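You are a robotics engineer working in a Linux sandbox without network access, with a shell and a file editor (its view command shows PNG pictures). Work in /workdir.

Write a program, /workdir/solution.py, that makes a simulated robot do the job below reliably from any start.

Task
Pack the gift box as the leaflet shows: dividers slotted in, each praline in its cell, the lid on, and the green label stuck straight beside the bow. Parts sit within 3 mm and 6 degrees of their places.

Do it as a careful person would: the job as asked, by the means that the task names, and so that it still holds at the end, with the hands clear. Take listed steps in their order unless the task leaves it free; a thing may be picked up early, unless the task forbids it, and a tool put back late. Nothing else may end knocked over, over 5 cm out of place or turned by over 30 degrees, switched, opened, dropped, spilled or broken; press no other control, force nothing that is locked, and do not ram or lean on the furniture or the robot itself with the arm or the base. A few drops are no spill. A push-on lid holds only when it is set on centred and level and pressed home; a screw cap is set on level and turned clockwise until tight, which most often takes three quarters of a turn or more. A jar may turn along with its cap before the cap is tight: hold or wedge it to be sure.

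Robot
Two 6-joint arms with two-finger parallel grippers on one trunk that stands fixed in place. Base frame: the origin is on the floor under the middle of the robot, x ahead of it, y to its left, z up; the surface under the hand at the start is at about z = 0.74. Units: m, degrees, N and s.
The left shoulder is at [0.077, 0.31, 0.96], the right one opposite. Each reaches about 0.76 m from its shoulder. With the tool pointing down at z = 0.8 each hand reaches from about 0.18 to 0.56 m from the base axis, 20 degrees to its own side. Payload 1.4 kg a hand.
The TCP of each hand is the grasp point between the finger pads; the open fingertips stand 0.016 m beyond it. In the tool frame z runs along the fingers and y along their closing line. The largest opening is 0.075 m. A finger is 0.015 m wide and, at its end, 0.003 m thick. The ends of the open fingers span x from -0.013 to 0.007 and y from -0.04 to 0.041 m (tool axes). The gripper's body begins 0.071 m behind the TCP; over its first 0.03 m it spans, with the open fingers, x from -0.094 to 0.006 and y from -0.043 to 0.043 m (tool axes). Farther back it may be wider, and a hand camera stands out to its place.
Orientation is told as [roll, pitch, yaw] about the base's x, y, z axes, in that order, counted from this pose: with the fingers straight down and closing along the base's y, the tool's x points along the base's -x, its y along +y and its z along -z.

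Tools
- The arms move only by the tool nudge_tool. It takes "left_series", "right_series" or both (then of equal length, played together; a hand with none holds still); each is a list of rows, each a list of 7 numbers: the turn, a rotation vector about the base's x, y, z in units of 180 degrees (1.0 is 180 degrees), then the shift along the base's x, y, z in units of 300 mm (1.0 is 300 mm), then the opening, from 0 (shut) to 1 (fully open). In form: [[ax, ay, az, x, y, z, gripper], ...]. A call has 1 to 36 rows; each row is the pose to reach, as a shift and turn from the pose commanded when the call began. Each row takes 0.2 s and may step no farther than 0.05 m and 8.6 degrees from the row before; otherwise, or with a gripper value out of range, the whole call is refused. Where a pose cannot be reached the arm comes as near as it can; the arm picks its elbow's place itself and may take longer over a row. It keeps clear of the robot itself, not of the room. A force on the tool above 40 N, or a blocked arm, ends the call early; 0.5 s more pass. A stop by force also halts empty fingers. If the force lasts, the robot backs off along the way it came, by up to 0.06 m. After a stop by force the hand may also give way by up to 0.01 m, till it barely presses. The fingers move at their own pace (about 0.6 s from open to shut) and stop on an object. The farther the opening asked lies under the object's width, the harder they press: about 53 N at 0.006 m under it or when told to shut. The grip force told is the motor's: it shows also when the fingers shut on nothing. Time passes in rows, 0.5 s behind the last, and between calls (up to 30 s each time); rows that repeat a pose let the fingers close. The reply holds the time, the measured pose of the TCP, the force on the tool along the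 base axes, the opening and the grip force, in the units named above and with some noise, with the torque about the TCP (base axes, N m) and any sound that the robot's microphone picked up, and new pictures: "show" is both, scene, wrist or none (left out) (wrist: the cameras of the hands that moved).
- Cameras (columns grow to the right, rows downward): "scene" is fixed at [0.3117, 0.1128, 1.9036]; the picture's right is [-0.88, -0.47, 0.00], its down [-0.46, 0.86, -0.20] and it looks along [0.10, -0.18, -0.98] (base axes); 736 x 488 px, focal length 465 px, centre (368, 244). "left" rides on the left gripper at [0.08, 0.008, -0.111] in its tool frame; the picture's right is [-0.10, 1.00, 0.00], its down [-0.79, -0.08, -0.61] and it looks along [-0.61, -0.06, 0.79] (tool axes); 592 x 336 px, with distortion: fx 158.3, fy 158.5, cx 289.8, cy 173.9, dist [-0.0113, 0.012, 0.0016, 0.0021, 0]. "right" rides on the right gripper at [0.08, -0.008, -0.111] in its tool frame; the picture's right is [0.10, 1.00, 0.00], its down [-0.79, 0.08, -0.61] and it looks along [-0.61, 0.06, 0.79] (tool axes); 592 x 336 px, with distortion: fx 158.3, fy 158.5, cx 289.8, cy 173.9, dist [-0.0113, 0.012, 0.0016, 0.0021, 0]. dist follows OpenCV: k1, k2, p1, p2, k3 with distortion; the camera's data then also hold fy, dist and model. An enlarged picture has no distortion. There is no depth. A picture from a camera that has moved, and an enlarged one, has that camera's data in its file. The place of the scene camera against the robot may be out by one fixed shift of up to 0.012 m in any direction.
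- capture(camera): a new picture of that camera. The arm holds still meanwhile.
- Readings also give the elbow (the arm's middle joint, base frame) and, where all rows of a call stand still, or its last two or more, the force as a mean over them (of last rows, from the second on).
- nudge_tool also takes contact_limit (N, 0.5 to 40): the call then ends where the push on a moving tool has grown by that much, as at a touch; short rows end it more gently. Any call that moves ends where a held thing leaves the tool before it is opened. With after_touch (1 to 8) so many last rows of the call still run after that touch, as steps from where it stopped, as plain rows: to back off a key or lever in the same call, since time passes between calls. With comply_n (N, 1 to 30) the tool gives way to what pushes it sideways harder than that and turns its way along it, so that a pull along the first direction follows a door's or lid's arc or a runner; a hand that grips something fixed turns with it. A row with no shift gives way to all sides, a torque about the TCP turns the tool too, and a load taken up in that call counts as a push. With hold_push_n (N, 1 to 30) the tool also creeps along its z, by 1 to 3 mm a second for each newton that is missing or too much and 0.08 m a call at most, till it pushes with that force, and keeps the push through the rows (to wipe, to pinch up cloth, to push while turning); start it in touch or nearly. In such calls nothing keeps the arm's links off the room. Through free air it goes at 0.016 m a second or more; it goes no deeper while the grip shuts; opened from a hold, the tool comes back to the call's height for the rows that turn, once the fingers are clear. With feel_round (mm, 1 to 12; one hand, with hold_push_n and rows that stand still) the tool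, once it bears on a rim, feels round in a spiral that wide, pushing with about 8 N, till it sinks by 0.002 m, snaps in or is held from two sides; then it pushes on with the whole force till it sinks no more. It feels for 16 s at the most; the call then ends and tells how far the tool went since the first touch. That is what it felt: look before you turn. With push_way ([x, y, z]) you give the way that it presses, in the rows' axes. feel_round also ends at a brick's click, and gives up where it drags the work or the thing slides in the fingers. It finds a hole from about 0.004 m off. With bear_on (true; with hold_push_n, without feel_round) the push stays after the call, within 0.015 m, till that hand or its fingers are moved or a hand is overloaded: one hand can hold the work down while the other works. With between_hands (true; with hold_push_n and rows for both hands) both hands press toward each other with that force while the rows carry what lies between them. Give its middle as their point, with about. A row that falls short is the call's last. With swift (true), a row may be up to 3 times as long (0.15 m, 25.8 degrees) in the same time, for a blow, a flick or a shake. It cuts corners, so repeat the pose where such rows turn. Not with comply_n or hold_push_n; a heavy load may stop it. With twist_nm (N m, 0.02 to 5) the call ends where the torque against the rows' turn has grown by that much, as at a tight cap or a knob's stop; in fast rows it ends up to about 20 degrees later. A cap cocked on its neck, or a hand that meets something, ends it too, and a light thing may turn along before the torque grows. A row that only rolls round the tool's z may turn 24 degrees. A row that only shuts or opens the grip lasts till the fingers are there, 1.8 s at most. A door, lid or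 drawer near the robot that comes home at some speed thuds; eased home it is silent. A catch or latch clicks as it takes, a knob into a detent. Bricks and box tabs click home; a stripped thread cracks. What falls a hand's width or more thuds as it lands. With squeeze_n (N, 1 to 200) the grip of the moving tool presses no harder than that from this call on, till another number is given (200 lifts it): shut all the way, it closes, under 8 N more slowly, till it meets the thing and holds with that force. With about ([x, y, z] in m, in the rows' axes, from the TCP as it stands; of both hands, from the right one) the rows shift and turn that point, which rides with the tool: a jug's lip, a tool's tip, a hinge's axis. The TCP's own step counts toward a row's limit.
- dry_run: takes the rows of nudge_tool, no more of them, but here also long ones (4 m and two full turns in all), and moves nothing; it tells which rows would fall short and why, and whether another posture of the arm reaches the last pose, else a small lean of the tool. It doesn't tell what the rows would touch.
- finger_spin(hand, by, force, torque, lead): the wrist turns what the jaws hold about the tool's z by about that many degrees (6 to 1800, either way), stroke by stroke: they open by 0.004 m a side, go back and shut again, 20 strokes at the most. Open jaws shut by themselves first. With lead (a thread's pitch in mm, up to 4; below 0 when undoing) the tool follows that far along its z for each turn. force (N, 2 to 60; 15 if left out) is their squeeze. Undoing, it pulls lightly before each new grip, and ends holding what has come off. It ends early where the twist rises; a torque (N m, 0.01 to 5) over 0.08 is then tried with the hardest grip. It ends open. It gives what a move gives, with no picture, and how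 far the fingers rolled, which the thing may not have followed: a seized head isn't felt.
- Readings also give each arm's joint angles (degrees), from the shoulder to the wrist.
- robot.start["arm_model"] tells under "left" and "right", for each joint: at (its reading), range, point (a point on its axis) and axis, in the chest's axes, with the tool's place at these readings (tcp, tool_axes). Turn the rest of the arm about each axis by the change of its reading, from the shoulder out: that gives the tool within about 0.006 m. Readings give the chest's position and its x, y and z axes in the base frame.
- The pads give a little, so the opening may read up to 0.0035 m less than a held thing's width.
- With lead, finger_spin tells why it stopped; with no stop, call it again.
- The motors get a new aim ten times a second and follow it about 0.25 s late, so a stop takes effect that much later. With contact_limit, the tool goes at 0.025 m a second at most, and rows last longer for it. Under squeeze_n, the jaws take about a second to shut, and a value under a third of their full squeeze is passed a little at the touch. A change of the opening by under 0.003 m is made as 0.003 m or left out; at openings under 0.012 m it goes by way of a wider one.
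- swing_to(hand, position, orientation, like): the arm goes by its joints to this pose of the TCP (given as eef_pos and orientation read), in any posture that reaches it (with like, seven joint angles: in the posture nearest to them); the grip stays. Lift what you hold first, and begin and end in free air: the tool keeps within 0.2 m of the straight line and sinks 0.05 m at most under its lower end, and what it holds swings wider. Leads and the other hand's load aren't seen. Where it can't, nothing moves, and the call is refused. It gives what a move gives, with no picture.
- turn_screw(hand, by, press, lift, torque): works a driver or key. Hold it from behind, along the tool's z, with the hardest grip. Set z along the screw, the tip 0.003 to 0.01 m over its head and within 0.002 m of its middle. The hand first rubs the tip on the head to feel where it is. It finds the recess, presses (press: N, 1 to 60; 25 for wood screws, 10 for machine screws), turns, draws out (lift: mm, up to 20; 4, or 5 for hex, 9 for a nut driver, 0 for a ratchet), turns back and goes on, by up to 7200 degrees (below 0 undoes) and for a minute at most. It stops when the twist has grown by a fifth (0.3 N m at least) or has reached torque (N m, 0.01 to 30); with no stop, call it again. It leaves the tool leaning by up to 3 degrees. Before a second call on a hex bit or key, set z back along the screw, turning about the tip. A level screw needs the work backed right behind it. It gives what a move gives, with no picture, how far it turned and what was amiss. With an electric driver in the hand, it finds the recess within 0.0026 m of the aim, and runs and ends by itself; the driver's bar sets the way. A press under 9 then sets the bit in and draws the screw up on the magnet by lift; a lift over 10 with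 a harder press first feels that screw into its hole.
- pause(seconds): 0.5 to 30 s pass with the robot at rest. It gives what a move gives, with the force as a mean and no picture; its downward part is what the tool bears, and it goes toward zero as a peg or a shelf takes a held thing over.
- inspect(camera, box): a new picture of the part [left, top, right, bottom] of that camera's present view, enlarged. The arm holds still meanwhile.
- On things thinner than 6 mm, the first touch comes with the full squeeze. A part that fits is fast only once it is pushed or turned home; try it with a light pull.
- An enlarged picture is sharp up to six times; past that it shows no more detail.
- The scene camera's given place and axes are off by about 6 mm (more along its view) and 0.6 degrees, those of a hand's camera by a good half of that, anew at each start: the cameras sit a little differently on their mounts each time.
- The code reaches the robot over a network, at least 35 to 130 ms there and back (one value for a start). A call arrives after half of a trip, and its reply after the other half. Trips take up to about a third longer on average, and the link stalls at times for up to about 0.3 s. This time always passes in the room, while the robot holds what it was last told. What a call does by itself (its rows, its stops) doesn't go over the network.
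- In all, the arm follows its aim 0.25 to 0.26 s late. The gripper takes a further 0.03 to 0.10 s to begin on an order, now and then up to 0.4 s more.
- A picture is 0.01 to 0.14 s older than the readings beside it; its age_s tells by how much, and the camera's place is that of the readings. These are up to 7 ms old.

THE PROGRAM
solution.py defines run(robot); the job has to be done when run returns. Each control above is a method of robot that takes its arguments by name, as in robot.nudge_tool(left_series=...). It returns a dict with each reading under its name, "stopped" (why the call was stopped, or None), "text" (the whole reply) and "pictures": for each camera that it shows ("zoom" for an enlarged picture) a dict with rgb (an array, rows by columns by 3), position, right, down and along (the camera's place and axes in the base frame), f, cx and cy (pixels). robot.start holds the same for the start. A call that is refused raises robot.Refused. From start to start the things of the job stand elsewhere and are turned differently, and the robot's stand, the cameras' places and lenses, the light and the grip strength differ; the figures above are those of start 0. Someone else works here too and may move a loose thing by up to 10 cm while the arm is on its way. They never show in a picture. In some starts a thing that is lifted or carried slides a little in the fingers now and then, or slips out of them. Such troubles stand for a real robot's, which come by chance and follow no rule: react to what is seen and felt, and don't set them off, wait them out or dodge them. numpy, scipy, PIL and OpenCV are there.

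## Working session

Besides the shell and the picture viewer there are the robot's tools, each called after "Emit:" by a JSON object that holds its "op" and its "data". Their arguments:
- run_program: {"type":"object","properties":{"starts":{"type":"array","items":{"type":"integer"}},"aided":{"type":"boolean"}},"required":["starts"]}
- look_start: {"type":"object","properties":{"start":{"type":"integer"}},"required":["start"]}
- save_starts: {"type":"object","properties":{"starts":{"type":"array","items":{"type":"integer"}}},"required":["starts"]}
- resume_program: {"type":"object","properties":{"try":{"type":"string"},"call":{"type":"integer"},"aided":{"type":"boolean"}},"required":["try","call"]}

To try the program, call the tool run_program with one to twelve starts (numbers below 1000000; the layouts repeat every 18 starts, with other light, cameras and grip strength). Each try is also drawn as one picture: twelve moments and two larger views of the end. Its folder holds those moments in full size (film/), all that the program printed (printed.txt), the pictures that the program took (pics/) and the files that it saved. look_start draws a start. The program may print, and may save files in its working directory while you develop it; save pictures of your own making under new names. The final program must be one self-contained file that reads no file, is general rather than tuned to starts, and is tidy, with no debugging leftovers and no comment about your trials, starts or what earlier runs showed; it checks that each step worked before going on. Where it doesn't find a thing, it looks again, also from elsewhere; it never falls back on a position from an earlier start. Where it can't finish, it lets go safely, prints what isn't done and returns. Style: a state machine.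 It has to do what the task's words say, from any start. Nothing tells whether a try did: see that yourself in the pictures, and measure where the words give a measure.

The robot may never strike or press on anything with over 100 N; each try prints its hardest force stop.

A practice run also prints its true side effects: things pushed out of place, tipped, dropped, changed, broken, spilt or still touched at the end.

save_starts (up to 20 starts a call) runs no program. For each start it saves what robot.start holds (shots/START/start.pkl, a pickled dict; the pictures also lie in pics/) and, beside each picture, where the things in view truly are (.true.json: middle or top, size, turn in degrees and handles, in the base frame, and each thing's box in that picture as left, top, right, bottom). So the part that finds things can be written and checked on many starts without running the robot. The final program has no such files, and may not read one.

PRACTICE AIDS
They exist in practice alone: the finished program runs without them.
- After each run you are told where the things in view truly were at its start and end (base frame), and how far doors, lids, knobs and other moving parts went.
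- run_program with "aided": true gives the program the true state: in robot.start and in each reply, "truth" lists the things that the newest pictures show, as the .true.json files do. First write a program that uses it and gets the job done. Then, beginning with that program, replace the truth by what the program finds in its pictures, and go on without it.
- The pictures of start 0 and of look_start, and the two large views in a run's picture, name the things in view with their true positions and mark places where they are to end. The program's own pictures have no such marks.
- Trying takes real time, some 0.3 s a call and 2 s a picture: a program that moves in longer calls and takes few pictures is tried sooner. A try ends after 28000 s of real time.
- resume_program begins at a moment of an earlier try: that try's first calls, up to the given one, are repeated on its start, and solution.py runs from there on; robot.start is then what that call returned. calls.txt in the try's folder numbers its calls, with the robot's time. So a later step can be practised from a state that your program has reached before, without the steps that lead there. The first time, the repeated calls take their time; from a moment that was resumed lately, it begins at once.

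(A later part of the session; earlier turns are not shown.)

```bash
cd /workdir; sed -n 400,780p src/h_job.py
```

```text
        arm.settle(raised(target, 0.015), 0.002, 0.003, 3)
        arm.line(target, pull @ target, step=0.003, free=False)
        LOG("raked", V(pull), V(inv(pull @ target) @ arm.pose), arm.readings[arm.name + "_ft_force"])  #DEV
        arm.line(raised(arm.pose, 0.035), step=0.008)
        before, praline.pose = praline.pose, pull @ praline.pose
        self.measure_praline(arm, praline)
        if gap(before, praline.pose)[0] < 0.01:
            raise Setback("the %s praline does not come nearer" % praline.kind.name)
        return self.choose

    def look_down(self, frame, height):
        """Brings the right camera straight over a place in the box, and measures the box."""
        arm, solids = self.right, self.solids()
        leans = [(abs(tilt + 15) / 20, rot_z(turn) @ rot_y(-tilt) @ FINGERS_DOWN)
                 for turn, tilt in product((-110, -90, -70, 70, 90, 110), range(-20, 6, 5))]
        above = cheapest([(cost, frame @ pose(UP * height - apply(lean, arm.mount[:3, 3])) @ lean) for cost, lean in leans],
                         lambda tool: self.cost(arm, self.known[BOX] @ tool, CELL_OPENING, solids), "look into the box")
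        self.hover(arm, BOX, lambda: self.known[BOX] @ above)

    def search_box(self, kinds):
        """Looks for a stray praline of these kinds in the cells and on top of them."""
        self.right.grip = 1.0
        self.look_down(np.eye(4), 0.21)
        box = self.known[BOX]
        view = self.right.look(apply(box, BOX.corners), 0.03)
        for kind in kinds:
            for _, point in kind.spots(view, around(box[:3, 3], 0.14)):
                fit = kind.locate(view, point, box[2, 3] + np.array([FLOOR, 0.014, 0.026]), (0.008, 0.008, 0.005, 8, 8))
                place = inv(box) @ fit.pose
                cell = min(CELLS, key=lambda cell: norm(cell.pose[:2, 3] - place[:2, 3]))
                LOG("stray", kind.name, "%.2f" % fit.share, V(place), CELLS.index(cell))  #DEV
                off = norm(cell.pose[:2, 3] - place[:2, 3])
                if fit.share < 0.4 or off > 0.03 or (cell in self.packed and cell.kind is kind and off < 0.007):
                    continue
                if place[2, 3] > 0.013 or cell in self.packed:
                    self.loose.append(Praline(kind, level(fit.pose)))
                else:
                    self.unchecked.append(cell if cell.kind is kind else Praline(kind, cell.pose))
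                return True
        return False

    def search_praline(self):
        """Looks for missing pralines: in the box, where one was lost, and then all over the table."""
        def count(kind):
            return sum(praline.kind is kind for praline in self.loose + self.packed)
        wanted = [self.lost[0].kind] if self.lost else list(self.open_cells())
        before = sum(map(count, wanted))
        found = self.search_box(wanted)
        for point in ([self.lost[1]] if self.lost else []) + list(LOOKOUTS[Praline]):
            if found:
                self.lost = None
                return self.choose
            self.note_pralines(self.overview(self.arm_for(point), point))
            found = sum(map(count, wanted)) > before
        raise Setback("a praline is not to be seen")

    def stage_praline(self):
        """Sets the praline down on a free spot, turned so that the right hand can pack it."""
        load, solids = self.load, self.solids()
        arm, praline = load.arm, load.thing

        def cost(frame):
            total = self.cost(arm, load.tool(frame), PRALINE_OPENING, solids)
            return total if np.isinf(total) else total + self.packing_grip(self.right, Praline(praline.kind, frame))[0]
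        radial = yaw_of(load.pose) - heading(-arm.pose[:3, 0])
        points = np.array([(x, y, TABLE) for x, y in product(np.arange(0.25, 0.5, 0.03), np.arange(-0.06, 0.16, 0.03))])
        rooms = np.min([solid.distance(points) for solid in solids[1:]], axis=0) - Praline.size[0] / 2
        frame = cheapest([(norm(point[:2] - STAGE) / 0.1 + crowding(room, 0.045) + abs(turn) / 100,
                           pose(point, UP * (arm.model.azimuth(point) + radial + turn)))
                          for point, room in zip(points, rooms) for turn in range(-90, 91, 15 if praline.kind.flats else 30)],
                         cost, "set a praline down", 0.4)
        LOG("stage", V(frame))  #DEV
        self.travel(arm, load.tool(raised(frame, 0.012)), 0.79)
        arm.line(load.tool(raised(frame, 0.002)), step=0.004, free=False)
        praline.pose, praline.staged = at((*load.pose[:2, 3], TABLE), level(load.pose)), True
        self.loose.append(praline)
        self.let_go(arm, PRALINE_OPENING, 0.03)
        return self.choose

    def place_praline(self):
        """Looks at the box and at the praline in the fingers, and sets the praline into its cell."""
        load, arm, kind = self.load, self.right, self.load.thing.kind
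        cell = self.open_cells()[kind]
        self.hover(arm, BOX, lambda: load.tool(raised(self.known[BOX] @ load.goal, BOX_HEIGHT + 0.004)))
        frame = load.pose @ inv(load.goal) @ cell.pose
        view, spread = arm.look(apply(frame, cuboid(*Praline.size)), 0.02), (0.0005, 0.004, 0.0007, 3, 0.3, 2 if kind.flats else 0.1)
        fit = max((kind.fit(view, frame, spread, on_gold=on_gold) for on_gold in (False, True)), key=lambda fit: fit.share)
        LOG("in hand %.2f" % fit.share, V(inv(frame) @ fit.pose))  #DEV
        if fit.share > 0.35:
            load.held = inv(arm.pose) @ at(fit.pose[:3, 3], load.pose)
        target = load.tool(self.known[BOX] @ shift(*-self.drift, 0.0035) @ load.goal)
        arm.line(raised(target, 0.02), raised(target, 0.001), step=0.005)
        arm.settle(target, 0.0006, 0.0015)
        LOG("release", V(inv(self.known[BOX] @ load.goal) @ load.pose), TRUE(self, cell))  #DEV
        if gap(arm.pose, target)[0] > 0.005:
            raise Setback("the %s praline does not go into its cell" % kind.name)
        # A wider opening would wedge the fingers in the cell.
        self.let_go(arm, CELL_OPENING)
        self.unchecked.append(cell)
        return partial(self.check_praline, learn=0.3)

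    def check_praline(self, learn=0.0):
        """Looks straight down into a cell. What a praline just set in is off by corrects the aim for the next."""
        cell = self.unchecked[0]
        kind = cell.kind
        self.look_down(cell.pose, 0.165)
        frame = self.known[BOX] @ cell.pose
        view = self.right.look(apply(frame, cuboid(*Praline.size)), 0.015)
        fit = kind.fit(view, frame, (0.004, 0.004, 0.0003, 0.3, 0.3, 8 if kind.flats else 0.1), np.arange(0, kind.flats or 1, 15), True)
        off = inv(frame) @ fit.pose
        turn = wrap(yaw_of(off), kind.period or 360)
        LOG("check", kind.name, "%.2f" % fit.share, V(off), TRUE(self, cell))  #DEV
        self.packed = [other for other in self.packed if other is not cell]
        if fit.share < 0.4:
            self.lost = self.unchecked.pop(0), frame[:3, 3]
            raise Setback("the %s praline is not in its cell" % kind.name)
        self.drift += learn * np.clip(off[:2, 3], -0.002, 0.002)
        if cell not in CELLS or abs(turn) > 40:
            return partial(self.lift_praline, off)
        if norm(off[:2, 3]) > min(0.0021 + 0.0002 * self.tries[cell], 0.0028) or abs(turn) > 4:
            return partial(self.centre_praline, off)
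        self.packed.append(self.unchecked.pop(0))
        return self.choose

    def pinch_in_cell(self, off):
        """Takes the praline that is being checked by its top. Returns the tool's pose in its frame."""
        arm, cell = self.right, self.unchecked[0]
        turn = wrap(yaw_of(off), cell.kind.flats) if cell.kind.flats else 0
        # The end walls are higher than the dividers and leave the fingers less room.
        end = np.trunc(cell.pose[0, 3] / (2 * PITCH))
        frame = cell.pose @ pose((np.clip(0.6 * off[0, 3], -0.0008, 0.0008) - 0.0007 * end, off[1, 3], 0), UP * turn)
        grip = cheapest([(abs(tilt - 15) / 20, round_grip(direction, tilt, CELL_GRIP + 0.0015))
                         for direction, tilt in product((-90, 90), (10, 15, 20, 25))],
                        lambda grip: arm.model.strain(self.known[BOX] @ frame @ grip), "reach into a cell")
        self.approach(arm, BOX, frame @ grip, CELL_OPENING - 0.002 * abs(end))
        pinch(arm, cell.kind.width - 0.005, "praline", PRALINE_SQUEEZE)
        reached = inv(self.known[BOX] @ frame) @ arm.pose
        LOG("in cell", V(reached @ inv(grip)))  #DEV
        return at((grip[0, 3], *reached[1:3, 3]), grip)

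    def centre_praline(self, off):
        """Moves a praline that sits badly to the middle of its cell."""
        cell = self.unchecked[0]
        self.tries[cell] += 1
        if self.tries[cell] > 4:
            self.tries[cell] = 3
            raise Setback("the %s praline does not stay in the middle of its cell" % cell.kind.name)
        grip = self.pinch_in_cell(off)
        self.right.settle(self.known[BOX] @ shift(*-self.drift / 2, 0.0005) @ cell.pose @ grip, 0.0005, 0.0012)
        self.let_go(self.right, self.right.opening + 0.004)
        return self.check_praline

    def lift_praline(self, off):
        """Takes a praline out of a cell in which it does not belong as it is."""
        arm, grip = self.right, self.pinch_in_cell(off)
        kind = self.unchecked.pop(0).kind
        turn = yaw_of(off) - wrap(yaw_of(off), kind.flats) if kind.flats else 0
        self.load = Load(arm, Praline(kind, arm.pose @ inv(grip)), inv(grip) @ rot_z(turn))
        arm.line(raised(arm.pose, 0.03), step=0.005, free=False)
        return self.choose

    # ------------------------------------------------------------------------ lid

    def take_lid(self):
        """Takes the lid by the ends of its bow, in a way that also suits the box."""
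        arm, lid, solids = self.right, self.find(LID), self.solids(LID)
        grips = [(tilt / 40, round_grip(direction, tilt, LID_HEIGHT + 0.002), rot_z(flip) @ LID_SEAT)
                 for direction, tilt, flip in product((-90, 90), range(9, 56, 3), (0, 180))]
        grip, seat = cheapest(grips, lambda grip, seat: self.cost(arm, lid @ grip, FULL_OPENING, solids)
                              + arm.model.strain(self.known[BOX] @ seat @ grip), "take the lid")
        LOG("lid grip", V(grip))  #DEV
        self.approach(arm, LID, grip, FULL_OPENING)
        pinch(arm, BOW, "bow", 25)
        self.load = Load(arm, LID, inv(arm.pose) @ self.known[LID], seat)
        arm.line(raised(arm.pose, 0.02), step=0.004, free=False)
        return self.set_lid

    def set_lid(self):
        """Hooks a far corner of the lid over the box, draws the box into line with it and lowers the rest."""
        arm, load = self.right, self.load
        ways = -np.sign(apply(inv(load.held), arm.mount[:3, 3])[1]) * np.ones(2)
        corner = np.r_[ways * (np.array(LID.size[:2]) / 2 - LID_WALL), 0]

        def tool(draw, depth, rises=(0, 0)):
            """Millimetres: how far the corner is drawn in and lies under the rim, and the other corners over it."""
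            place = np.r_[ways * (np.array(BOX.size[:2]) / 2 - draw / 1e3), BOX_HEIGHT - LID_SEAT[2, 3] - depth / 1e3]
            slopes = np.degrees(np.array(rises) / 2e3 / corner[:2])
            return load.tool(self.known[BOX] @ load.goal @ pose(place, (-slopes[1], slopes[0], 0)) @ pose(-corner))
        self.hover(arm, BOX, lambda: tool(-5, -70, (12, 12)))
        fit = track(arm.look(apply(load.pose, LID.corners), 0.015), lid_edges, load.pose, (0.002, 0.006, 0.006, 6, 1, 1))
        LOG("lid in hand %.2f" % fit.share, V(inv(load.pose) @ fit.pose))  #DEV
        if fit.share < LID.share:
            raise Setback("the lid is not seen clearly in the fingers")
        load.held = inv(arm.pose) @ fit.pose
        arm.line(tool(-5, -6, (12, 12)), step=0.01)
        arm.settle(tool(-5, -4, (12, 12)), 0.001, tries=3)
        arm.line(tool(-5, 8, (12, 12)), tool(2, 8, (12, 12)), step=0.002, free=False)
        arm.line(tool(3, 7, (0, 12)), tool(4, 6), step=0.001, free=False)
        arm.line(tool(3.5, 13), tool(3.5, 21), step=0.002, free=False)
        seated = load.pose
        height = (inv(self.known[BOX] @ load.goal) @ seated)[2, 3]
        LOG("lid rel", V(inv(self.known[BOX] @ load.goal) @ seated), arm.readings["right_ft_force"])  #DEV
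        if height > 0.0035:
            raise Setback("the lid stands %.0f mm high" % (height * 1e3))
        arm.line(load.tool(seated), free=False)
        self.known[LID], self.known[PACKAGE] = seated, seated @ inv(load.goal)
        self.let_go(arm, FULL_OPENING, 0.06)
        return self.check_lid

    def check_lid(self):
        """The ribbon must lie where a lid that is right down on the box has it."""
        view = self.right.look(apply(self.known[PACKAGE], PACKAGE.corners))
        self.measure(self.right, PACKAGE, view)
        seat = self.known[PACKAGE] @ LID_SEAT
        fit = track(view, ribbon_edges, seat, (0.003, 0.002, 0.004, 2, 0.5, 0.5))
        LOG("ribbon %.2f" % fit.share, V(inv(seat) @ fit.pose))  #DEV
        if fit.share < 0.4 or gap(seat, fit.pose)[0] > 0.004:
            self.known[BOX] = self.known.pop(PACKAGE)
            raise Setback("the lid does not sit right")
        del self.known[BOX], self.known[LID]
        self.closed = True
        return self.choose

    # ------------------------------------------------------------------------ label

    def take_label(self):
        """Pinches the end that sticks out of the dispenser and peels the label off upward."""
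        arm = self.left
        self.travel(arm, self.viewpoint(arm, self.find(LABEL)[:3, 3], 0.07, 20))
        self.measure(arm, LABEL)
        label = self.known[LABEL] = level(self.known[LABEL])
        grip = cheapest([(abs(pitch - 12) / 20, label_grip(pitch)) for pitch in range(8, 29, 4)],
                        lambda grip: arm.model.strain(label @ grip) + arm.model.strain(label @ grip @ shift(z=-0.035)),
                        "reach the label")
        arm.grip = LABEL_OPENING / FULL_OPENING
        self.travel(arm, label @ grip @ shift(z=-0.035), 0.84)
        fit = track(arm.look(apply(label, LABEL.corners), 0.025), label_edges, label, [0.004] * 3 + [0.7] * 3, (20, 10, 4, 2))
        LOG("label %.2f" % fit.share, V(inv(label) @ fit.pose), V(grip))  #DEV
        if fit.share < 0.3:
            raise Setback("the label is not where it was")
        target = at(fit.pose[:3, 3], label) @ grip
        arm.line(target, step=0.005)
        arm.settle(target, 0.001, 0.001, 4)
        arm.close()
        self.load = Load(arm, LABEL, inv(label_grip(0)))
        arm.line(raised(arm.pose, 0.03), raised(arm.pose, 0.05), step=0.003, free=False)
        return self.aim_label

    def label_tool(self, height, back=0.0):
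        """The left tool with the label sloping down to its far edge, which is this high over its place."""
        far = self.known[PACKAGE] @ self.label_place @ LABEL_FRONT
        return self.load.tool(far @ shift(-back, 0, height) @ rot_y(LABEL_SLOPE) @ inv(LABEL_FRONT))

    def watch_label(self):
        point = apply(self.known[PACKAGE] @ self.label_place, (0.015, 0, 0))
        self.travel(self.right, self.viewpoint(self.right, point, 0.1, 15, 10), 0.87, alone=False)

    def measure_package(self):
        """Measures the closed box, and by the ribbon how the lid lies within its play. Returns the picture."""
        view = self.right.look(apply(self.known[PACKAGE], PACKAGE.corners))
        self.measure(self.right, PACKAGE, view)
        fit = track(view, ribbon_edges, self.known[PACKAGE] @ LID_SEAT, (0.001, 0.0007, 0.0002, 0.1, 0.1, 0.1), (6, 3, 2))
        LOG("ribbon %.2f" % fit.share, V(inv(self.known[PACKAGE] @ LID_SEAT) @ fit.pose))  #DEV
        if fit.share < 0.4:
            raise Setback("the lid does not sit right")
        self.known[PACKAGE] = fit.pose @ inv(LID_SEAT)
        return view

    def aim_label(self):
        """Steered by the right camera, brings the label's far edge just above its place."""
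        arm, eye, load = self.left, self.right, self.load

        def strain(place):
            self.label_place = place
            return arm.model.strain(self.label_tool(0))
        self.label_place = cheapest([(0, rot_z(flip) @ LABEL_PLACE) for flip in (0, 180)], strain, "bring the label to the lid")
        self.travel(arm, self.label_tool(0.03), 0.84)
        self.watch_label()
        for height in (0.01, 0.003, 0.003, 0.003, 0.003, 0.003):
            self.measure_package()
            fit = track(eye.look(apply(load.pose, LABEL.corners), 0.02), label_edges, load.pose,
                        [0.01] * 3 + [3] * 3, (60, 30, 12, 6, 3, 2))
            LOG("label in hand %.2f" % fit.share, V(inv(load.pose) @ fit.pose))  #DEV
            if fit.share < LABEL.share:
                raise Setback("the label is not seen clearly in the fingers")
            load.held = inv(arm.pose) @ fit.pose
            off = inv(self.known[PACKAGE] @ self.label_place @ LABEL_FRONT) @ load.pose @ LABEL_FRONT
            LOG("off", V(off))  #DEV
            if norm(off[:2, 3]) < 0.0012 and off[2, 3] < 0.005:
                return self.lay_label
            arm.settle(self.label_tool(height), 0.0005, 0.001)
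        raise Setback("the label does not come over its place")

    def lay_label(self):
        """Lowers the label step by step. Its far edge slides ahead as it bends, and is steered onto its place."""
        arm, eye, load = self.left, self.right, self.load
        for height, back in ((-0.002, 0.001), (-0.005, 0.0012), (-0.007, 0.0008), *[(-0.007, 0)] * 4):
            arm.settle(self.label_tool(height, back), 0.0004, 0.001)
            view = self.measure_package()
            far = self.known[PACKAGE] @ self.label_place @ LABEL_FRONT
            fit = track(view, label_front_edges, far @ rot_y(12), (0.003, 0.003, 0.0002, 0.5, 10, 2), (12, 6, 3, 2))
            off, supposed = (inv(far) @ fit.pose)[:2, 3], (inv(far) @ load.pose @ LABEL_FRONT)[:2, 3]
            LOG("far edge %.2f" % fit.share, V(inv(far) @ fit.pose), supposed * 1e3)  #DEV
            if fit.share < 0.5:
                raise Setback("the label's edge is not seen clearly")
            if height <= -0.007 and norm(off) < 0.0007:
                break
            load.held = inv(arm.pose) @ far @ shift(*(off - supposed)) @ inv(far) @ load.pose
        down, *away = [self.label_tool(*way) for way in ((-0.014, 0.0015), (-0.011, 0.0015), (-0.011, 0.028), (0.02, 0.07))]
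        # The label's glue holds on to the lower finger, so the other hand keeps the label down.
        self.dab(0.023)
        arm.line(down, step=0.002, free=False)
        arm.grip, self.load, self.label_laid = 0.012 / FULL_OPENING, None, True
        arm.line(*away[:2], step=0.002, free=False)
        arm.line(away[2], step=0.008)
        return self.press_label

    def dab(self, *spots):
        """Presses the right fingertips on the label at these places along it, and stays on the last one."""
        arm, place = self.right, self.known[PACKAGE] @ self.label_place
        grip = cheapest([(0, plate_grip(0, 0, 25, turn)) for turn in (0, 180)],
                        lambda grip: arm.model.strain(place @ grip), "press the label") @ shift(-0.006, 0, -0.001)
        arm.grip = DAB_OPENING / FULL_OPENING
        for spot in spots:
            tool = place @ shift(spot) @ grip
            arm.line(raised(arm.pose, 0.008), raised(tool, 0.006), step=0.008)
            arm.settle(raised(tool, 0.004), 0.001, 0.002, 2)
            depth = 0.006
            for _ in range(3):
                arm.line(raised(tool, -depth), step=0.003, free=False)
                reached = tool[2, 3] - arm.pose[2, 3]
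                if depth - reached > 0.004:
                    break
                depth = reached + 0.006
            LOG("dab", V(inv(place) @ arm.pose @ inv(grip)), arm.readings["right_ft_force"])  #DEV

    def press_label(self):
        arm = self.right
        self.dab(0.008, -0.008, -0.023)
        arm.line(raised(arm.pose, 0.015), raised(arm.pose, 0.04), step=0.008)
        arm.grip = 1.0
        self.park(self.left)
        return self.check_label

    def check_label(self):
        self.watch_label()
        view = self.measure_package()
        place = self.known[PACKAGE] @ self.label_place
        fit = track(view, label_edges, place, (0.005, 0.005, 0.002, 0.5, 0.5, 5), (30, 12, 6, 3, 2))
        LOG("final %.2f" % fit.share, V(inv(place) @ fit.pose))  #DEV
        FINAL(self)  #DEV
        distance, angle = gap(place, fit.pose)
        if fit.share < LABEL.share:
            raise Setback("the label is not seen on the lid")
        if distance > 0.003 or angle > 6:
            print("The label is stuck %.1f mm and %.0f degrees off its place." % (distance * 1e3, angle))
        self.labelled = True
        return self.choose


def run(robot):
    robot = WATCH(robot)  #DEV
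    job = Packer(robot)
    state, setbacks = job.start, Counter()
    job, state = RESUME(robot, job, state)  #DEV
    while state:
        CHECKPOINT(robot, job, state)  #DEV
        try:
            state = state()
        except (Setback, robot.Refused) as trouble:
            LOG("SETBACK", trouble)  #DEV
            stage = len(job.undone())
            setbacks[stage] += 1
            if setbacks[stage] == ATTEMPTS:
                print("Giving up:", trouble)
            state = job.recover if setbacks[stage] < ATTEMPTS else job.finish if setbacks[stage] < ATTEMPTS + 2 else None
    print("Not done: " + ", ".join(job.undone()) if job.undone() else "The gift box is packed.")
```

```bash
cd /workdir; cat src/b_arm.py | sed -n 85,230p; cat dev/trace.py dev/base.py tmp/show.py tmp/sum.sh
```

```text
    """

    def __init__(self, robot, readings, name):
        self.robot, self.readings, self.name = robot, readings, name
        self.stated = self.model = Kinematics(1 if name == "left" else -1)
        self.offsets, self.calibrated = np.zeros(6), False
        if "pictures" not in readings or name not in readings["pictures"]: return  #DEV
        self.command = self.reading
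        self.lens = readings["pictures"][name]
        self.stated_mount = self.mount = inv(self.reading) @ stated_camera(self.lens)
        self.gains = np.ones(3)
        self.grip = min(1.0, self.opening / FULL_OPENING)
        self.lead = {1: FRICTION_BAND.copy(), -1: -FRICTION_BAND}

    @property
    def reading(self):
        roll, pitch, yaw = self.readings[self.name + "_orientation"]
        return at(self.readings[self.name + "_eef_pos"],
                  rot_z(yaw) @ rot_y(pitch) @ rot_x(roll) @ FINGERS_DOWN)

    @property
    def joints(self):
        return self.stated.inverse(self.reading) + self.offsets

    @property
    def pose(self):
        return self.model.forward(self.joints)

    @property
    def opening(self):
        return self.readings[self.name + "_opening"]

    @property
    def slack(self):
        """The command's offset at which no joint is pushed either way."""
        return (self.lead[1] + self.lead[-1]) / 2

    def send(self, commands, **options):
        """Plays commanded poses, split up to fit the row limits."""
        poses, last = [], self.command
        for target in commands:
            distance, angle = gap(last, target)
            count = int(max(distance / 0.048, angle / 8.3)) + 1
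            poses += [blend(last, target, (k + 1) / count) for k in range(count)]
            last = target
        for first in range(0, len(poses), 36):
            part = poses[first:first + 36]
            rows = [[*rotation_vector(p @ inv(self.command)) / 180,
                     *(p[:3, 3] - self.command[:3, 3]) / 0.3, self.grip] for p in part]
            reply = self.robot.nudge_tool(**{self.name + "_series": np.array(rows).tolist()}, **options)
            self.readings.update(reply)
            self.command = part[-1]
            if reply["stopped"]:
                self.command = self.reading
                self.lead = {1: FRICTION_BAND.copy(), -1: -FRICTION_BAND}
                raise Setback(reply["stopped"])

    def follow(self, path, free=True):
        """Follows a path of joint angles and eases off. In free air it learns from where it came to rest."""
        last, way, commands = self.joints, np.zeros(6), []
        for q in path:
            moving = np.abs(q - last) > 0.06
            way = np.where(moving, np.sign(q - last), way)
            last = np.where(moving, q, last)
            leads = np.where(way > 0, self.lead[1], np.where(way < 0, self.lead[-1], self.slack))
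            commands.append(self.stated.forward(last + leads - self.offsets))
        commands += [commands[-1]] * 2 + [self.stated.forward(last + self.slack - self.offsets)]
        self.send(commands)
        lesson = np.clip(0.5 * (last - self.joints), -0.25, 0.25) * free
        for sign in (1, -1):
            learned = self.lead[sign] + np.where(way == sign, lesson, 0)
            self.lead[sign] = sign * np.clip(sign * learned, 0.4 * FRICTION_BAND, 1.9 * FRICTION_BAND)

    def line(self, *targets, step=0.03, free=True):
        """Moves the TCP along straight lines, at most step metres per row."""
        stops = (self.pose, *targets)
        self.follow([q for a, b in zip(stops, targets) for q in self.model.line(a, b, step)], free)

    def creep(self, target, step=0.003):
        """A short, slow and exact move. The elbow, which sticks and jumps, stays as it is."""
        start, q, path = self.pose, self.joints, []
        count = int(gap(start, target)[0] / step) + 1
        for k in range(count):
            q = self.model.nearest(blend(start, target, (k + 1) / count), q, ALL_BUT_ELBOW)
            path.append(q)
        self.follow(path)

    def settle(self, target, sideways=0.0005, height=0.0015, tries=6):
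        """Repeats small corrections, each with the smoothest joints that can make it."""
        for _ in range(tries):
            off = target[:3, 3] - self.pose[:3, 3]
            turn = rotation_vector(target @ inv(self.pose))
            LOG("  settle", off * 1e3, turn)  #DEV
            if norm(turn[:2]) > 1.3 or norm(off) > 0.008:
                self.line(target, step=0.01)
            elif abs(off[2]) > height or norm(off[:2]) > sideways or abs(turn[2]) > 0.3:
                smooth = self.model.nearest(target, self.joints, SMOOTH_JOINTS, 0.05)
                if abs(self.model.forward(smooth)[2, 3] - target[2, 3]) < height:
                    self.follow([smooth])
                else:
                    self.creep(target)
            else:
                break

    def swing(self, target):
        """Goes by the joints, in free air. This also tells where the command stands."""
        joints = self.model.inverse(target) - self.offsets
        command = self.stated.forward(joints)
        turn = command @ inv(FINGERS_DOWN)
        angles = np.degrees([np.arctan2(turn[2, 1], turn[2, 2]), -np.arcsin(turn[2, 0]),
                             np.arctan2(turn[1, 0], turn[0, 0])])
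        self.readings.update(self.robot.swing_to(
            hand=self.name, position=command[:3, 3].tolist(), orientation=angles.tolist(),
            like=np.insert(joints, 2, 0).tolist()))
        self.command = command

    def open_to(self, width, **options):
        self.grip = float(np.clip(width / FULL_OPENING, 0, 1))
        self.send([self.command], **options)

    def close(self, force=200):
        """Shuts the fingers and returns the width at which they stop."""
        self.open_to(0, squeeze_n=force)
        return self.opening

    def facing(self, point, tilt, turn=0.0):
        """The tool at a point, leaning away from the shoulder and rolled round its own axis."""
        return at(point, rot_z(self.model.azimuth(point)) @ rot_y(-tilt) @ rot_z(turn) @ FINGERS_DOWN)

    def look(self, points, border=0.01):
        """An enlarged picture of the hand camera that takes in these points."""
        seen = apply(inv(self.pose @ self.mount), points).reshape(-1, 3)
        depth = np.maximum(seen[:, 2:], 0.05)
        pixels = seen[:, :2] / depth * self.lens["f"] + [self.lens["cx"], self.lens["cy"]]
        size, margin = np.array(self.lens["rgb"].shape[1::-1]), border * self.lens["f"] / depth
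        low, high = (pixels - margin).min(0), (pixels + margin).max(0)
        half = size / 2 * np.clip(((high - low) / size).max(), 1 / 5, 0.9)
        middle = np.clip((low + high) / 2, half, size - half)
        box = np.r_[middle - half, middle + half].round().astype(int).tolist()
        picture = self.robot.inspect(camera=self.name, box=box)["pictures"]["zoom"]
        joints = self.stated.inverse(stated_camera(picture) @ inv(self.stated_mount)) + self.offsets
        tool = self.model.forward(joints)
        return View(picture, tool @ self.mount, tool, self.opening, self.gains)


# ---- dev only
import pickle, time, os, io
np.set_printoptions(precision=2, suppress=True, linewidth=200)
VIEWS = []; COUNT = [0]; DEV = {}
def NOTE_VIEW(view, picture, gains):
    view.index = DEV['robot'].calls
    pickle.dump(dict(pic={k: v for k, v in picture.items()}, camera=view.camera, tool=view.tool, opening=view.opening, gains=gains), open('v%03d.pkl' % view.index, 'wb'))
def TRACE(view, points, found, misses, seen):
    im = view.rgb[:, :, ::-1].clip(0,255).astype(np.uint8).copy()
    for q, m in zip(found, misses): im[int(round(q[1])), int(round(q[0]))] = (0, 255, 0) if abs(m) < .9 else (255, 0, 255)
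    COUNT[0] += 1; cv2.imwrite('t%03d_%03d.jpg' % (view.index, COUNT[0]), im, [1, 93])
def V(T): return np.round(as_vector(T) * ([1e3] * 3 + [1] * 3), 1).tolist()
def LOG(*a):
    with open('log.txt', 'a') as f: print('[%d]' % DEV['robot'].calls, *a, file=f)
class WATCH:
    def __init__(self, robot): self.inner, self.calls, self.start, self.Refused = robot, 0, robot.start, robot.Refused; DEV['robot'] = self
    def __getattr__(self, name):
        def call(**k):
            self.calls += 1; r = getattr(self.inner, name)(**k)
            if r.get('stopped'): LOG('STOPPED', r['stopped'])
            if r.get('truth'): DEV['truth'] = r['truth']; pickle.dump(r['truth'], open('truth%03d.pkl' % self.calls, 'wb'))
            for line in r['text'].splitlines():
                if not line.startswith(('time_s', 'left_', 'right_', 'chest', 'left joints allow', 'right joints allow', 'taken')) and name != 'inspect': LOG('TEXT', line[:200])
            return r
        return call
def FIXED():
    d = {k: v for k, v in globals().items() if isinstance(v, (Shape, Divider))}
    d.update({'K%d' % i: v for i, v in enumerate(KINDS)}); d.update({'C%d' % i: v for i, v in enumerate(CELLS)}); d.update({'S%d' % i: v for i, v in enumerate(SHORT_DIVIDERS)})
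    d.update({k: v for k, v in globals().items() if isinstance(v, type) and v.__module__ == Shape.__module__}); d['robot'] = DEV['robot']
    return d
def CHECKPOINT(robot, job, state):
    ids = {id(v): k for k, v in FIXED().items()}
    class P(pickle.Pickler):
        def persistent_id(self, o): return ids.get(id(o))
    name = getattr(state, 'func', state).__name__
    DEV['state'] = name; DEV.setdefault('visits', Counter())[name] += 1
    LOG('STATE', name, job.left.readings.get('time_s'), round(time.time() - DEV.setdefault('t0', time.time())))
    with open('ck%03d.pkl' % robot.calls, 'wb') as f: P(f, 2).dump((job, name, robot.calls))
def RESUME(robot, job, state):
    if not os.path.exists('/workdir/dev/resume.txt') or robot.start.get('time_s') == 0: return job, state
    fixed = FIXED()
    class U(pickle.Unpickler):
        def persistent_load(self, k): return fixed[k]
    path, *name = open('/workdir/dev/resume.txt').read().split()
    old, was, robot.calls = U(open(path, 'rb')).load()
    old.left.readings.update({k: v for k, v in robot.start.items() if k.startswith(('left_', 'right_', 'time'))})
    for k, v in job.__dict__.items(): old.__dict__.setdefault(k, v)
    return old, getattr(old, name[0] if name else was)
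def SHOT(arm, points, border=.01): return arm.look(points, border)
def SCENE(job, P, size):
    r = DEV['robot']
    if 'scene' not in DEV: DEV['scene'] = View(r.capture(camera='scene')['pictures']['scene'])
    v = DEV['scene']; u = v.project(P); w = max(30, .65 * size * v.focal / norm(P - v.camera[:3, 3])); u = np.clip(u, [w, w * .663], v.size - [w, w * .663])
    p = r.inspect(camera='scene', box=[int(x) for x in (u[0] - w, u[1] - w * .663, u[0] + w, u[1] + w * .663)])['pictures']['zoom']
    cv2.imwrite('s%03d.png' % r.calls, p['rgb'][:, :, ::-1])
def FINAL(self):
    SCENE(self, self.known[PACKAGE][:3, 3], .25)
def TRUE(self, cell):
    t = DEV.get('truth')
    if not t: return ''
    box = [x for x in t if x['name'] == 'praline box']
    if not box: return ''
    pts = [x['centre'] for x in t if 'divider' in x['name'] or x['name'] == 'praline box']
    yaw = box[0]['yaw']; yaw += 180 * (abs(wrap(yaw - yaw_of(self.known[BOX]))) > 90)
    if abs(wrap(yaw - yaw_of(self.known[BOX]))) < 1: yaw += np.clip(wrap(yaw_of(self.known[BOX]) - yaw), -.5, .5)
    B = pose(np.mean(pts, 0) if len(pts) == 7 else box[0]['centre'], UP * yaw) @ cell.pose
    for x in t:
        p = apply(inv(B), x['centre'])
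        if cell.kind.name in x['name'] and norm(p[:2]) < .02: return 'TRUE', (p[:2] * 1e3).round(1).tolist(), x['tilt'], round(wrap(x['yaw'] - yaw, 90 if cell.kind.flats == 90 else 60))
    return ''
# loads the src modules into the caller's namespace: exec(open('/workdir/dev/base.py').read())
import glob,pickle,json,sys,time
for _f in sorted(glob.glob('/workdir/src/*.py')): exec(compile(open(_f).read(),_f,'exec'))
np.set_printoptions(precision=2,suppress=True,linewidth=200)
LAST={}
def TRACE(view,points,found,misses,seen): LAST.update(view=view,points=points,found=found,misses=misses,seen=seen)
def drawn(k=1,box=None):
    im=cv2.resize(LAST['view'].rgb[:,:,::-1].clip(0,255).astype(np.uint8),None,fx=k,fy=k,interpolation=cv2.INTER_CUBIC)
    for q,m in zip(LAST['found'],LAST['misses']): cv2.circle(im,tuple(int(round(c)) for c in (q+.5)*k-.5),1 if k>1 else 0,(0,255,0) if abs(m)<.9 else (255,0,255),-1)
    return im if box is None else im[box[1]*k:box[3]*k,box[0]*k:box[2]*k]
def read_pose(rd,h):
    r,p,y=rd[h+'_orientation']; return at(rd[h+'_eef_pos'],rot_z(y)@rot_y(p)@rot_x(r)@FINGERS_DOWN)
def sheet(ims,cols,name='/workdir/tmp/a.png'):
    h=max(i.shape[0] for i in ims);w=max(i.shape[1] for i in ims);rows=(len(ims)+cols-1)//cols;S=np.zeros((rows*h,cols*w,3),np.uint8)
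    for k,i in enumerate(ims):
        if i.ndim==2: i=np.repeat((i*255).clip(0,255)[...,None],3,2)
        S[k//cols*h:k//cols*h+i.shape[0],k%cols*w:k%cols*w+i.shape[1]]=i
    cv2.imwrite(name,S)
def NOTE_VIEW(v,p,g): pass
def LOG(*a): pass
def V(T): return np.round(as_vector(T)*([1e3]*3+[1]*3),1).tolist()
def load(run,k):
    d=pickle.load(open(glob.glob('/workdir/runs/%s*/v%03d.pkl'%(run,k))[0],'rb'));return View(d['pic'],d['camera'],d['tool'],d['opening'],d.get('gains',1.))
def ck(run,n):
    class R: calls=0
    fixed={k:v for k,v in globals().items() if isinstance(v,(Shape,Divider)) or isinstance(v,type)}
    fixed.update({'K%d'%i:v for i,v in enumerate(KINDS)});fixed.update({'C%d'%i:v for i,v in enumerate(CELLS)});fixed.update({'S%d'%i:v for i,v in enumerate(SHORT_DIVIDERS)});fixed['robot']=R()
    class U(pickle.Unpickler):
        def persistent_load(self,k): return fixed[k]
    return U(open(glob.glob('/workdir/runs/%s*/ck%03d.pkl'%(run,n))[0],'rb')).load()[0]
def img(v,k=1,gain=1): return cv2.resize((v.rgb[:,:,::-1]*gain).clip(0,255).astype(np.uint8),None,fx=k,fy=k,interpolation=cv2.INTER_CUBIC)
def wire(im,v,T,size,col=(255,255,0),k=1):
    c=cuboid(*size);p=((v.project(apply(T,c))+.5)*k-.5)*16
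    for i in range(8):
        for b in (1,2,4):
            if not i&b: cv2.line(im,tuple(int(x) for x in p[i]),tuple(int(x) for x in p[i|b]),col,1,cv2.LINE_AA,4)
    return im
# show.py run:k[,k..] ... [cols=3] [scale=.85] : last overlay of each view
import sys,glob,cv2,numpy as np,pickle
ims=[];cols=3;sc=.85;raw=0;gain=1
for a in sys.argv[1:]:
    if '=' in a: exec(a.replace('scale','sc')); continue
    run,ks=a.split(':')
    for k in ks.split(','):
        f=sorted(glob.glob('/workdir/runs/%s*/t%03d_*'%(run,int(k))),key=lambda s:int(s.split('_')[-1][:-4]))
        if f and not raw: im=cv2.imread(f[-1])
        else:
            d=pickle.load(open(glob.glob('/workdir/runs/%s*/v%03d.pkl'%(run,int(k)))[0],'rb')); im=(d['pic']['rgb']*d['gains'])[:,:,::-1]
        im=cv2.resize((im*gain).clip(0,255).astype(np.uint8),None,fx=sc,fy=sc,interpolation=cv2.INTER_CUBIC if sc>1 else cv2.INTER_AREA); cv2.putText(im,run[-2:]+':'+k,(5,20),0,.6,(0,0,255),2); ims.append(im)
h=max(i.shape[0] for i in ims);w=max(i.shape[1] for i in ims);S=np.zeros(((len(ims)+cols-1)//cols*h,cols*w,3),np.uint8)
for k,i in enumerate(ims): S[k//cols*h:k//cols*h+i.shape[0],k%cols*w:k%cols*w+i.shape[1]]=i
cv2.imwrite('/workdir/tmp/a.png',S)
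#!/bin/bash
# sum.sh run [pattern]
for d in /workdir/runs/$1_start*; do echo "== $(basename $d)"; grep "SETB\|DROP\|${2:-check \|stray\|raked\|in cell\|final\|lid rel}" $d/log.txt | sed "s/, 0\.0\|, -0\.0//g; s/SETBACK/!!/; s/; the commanded.*//; s/ praline//" | cut -c1-150; done
```

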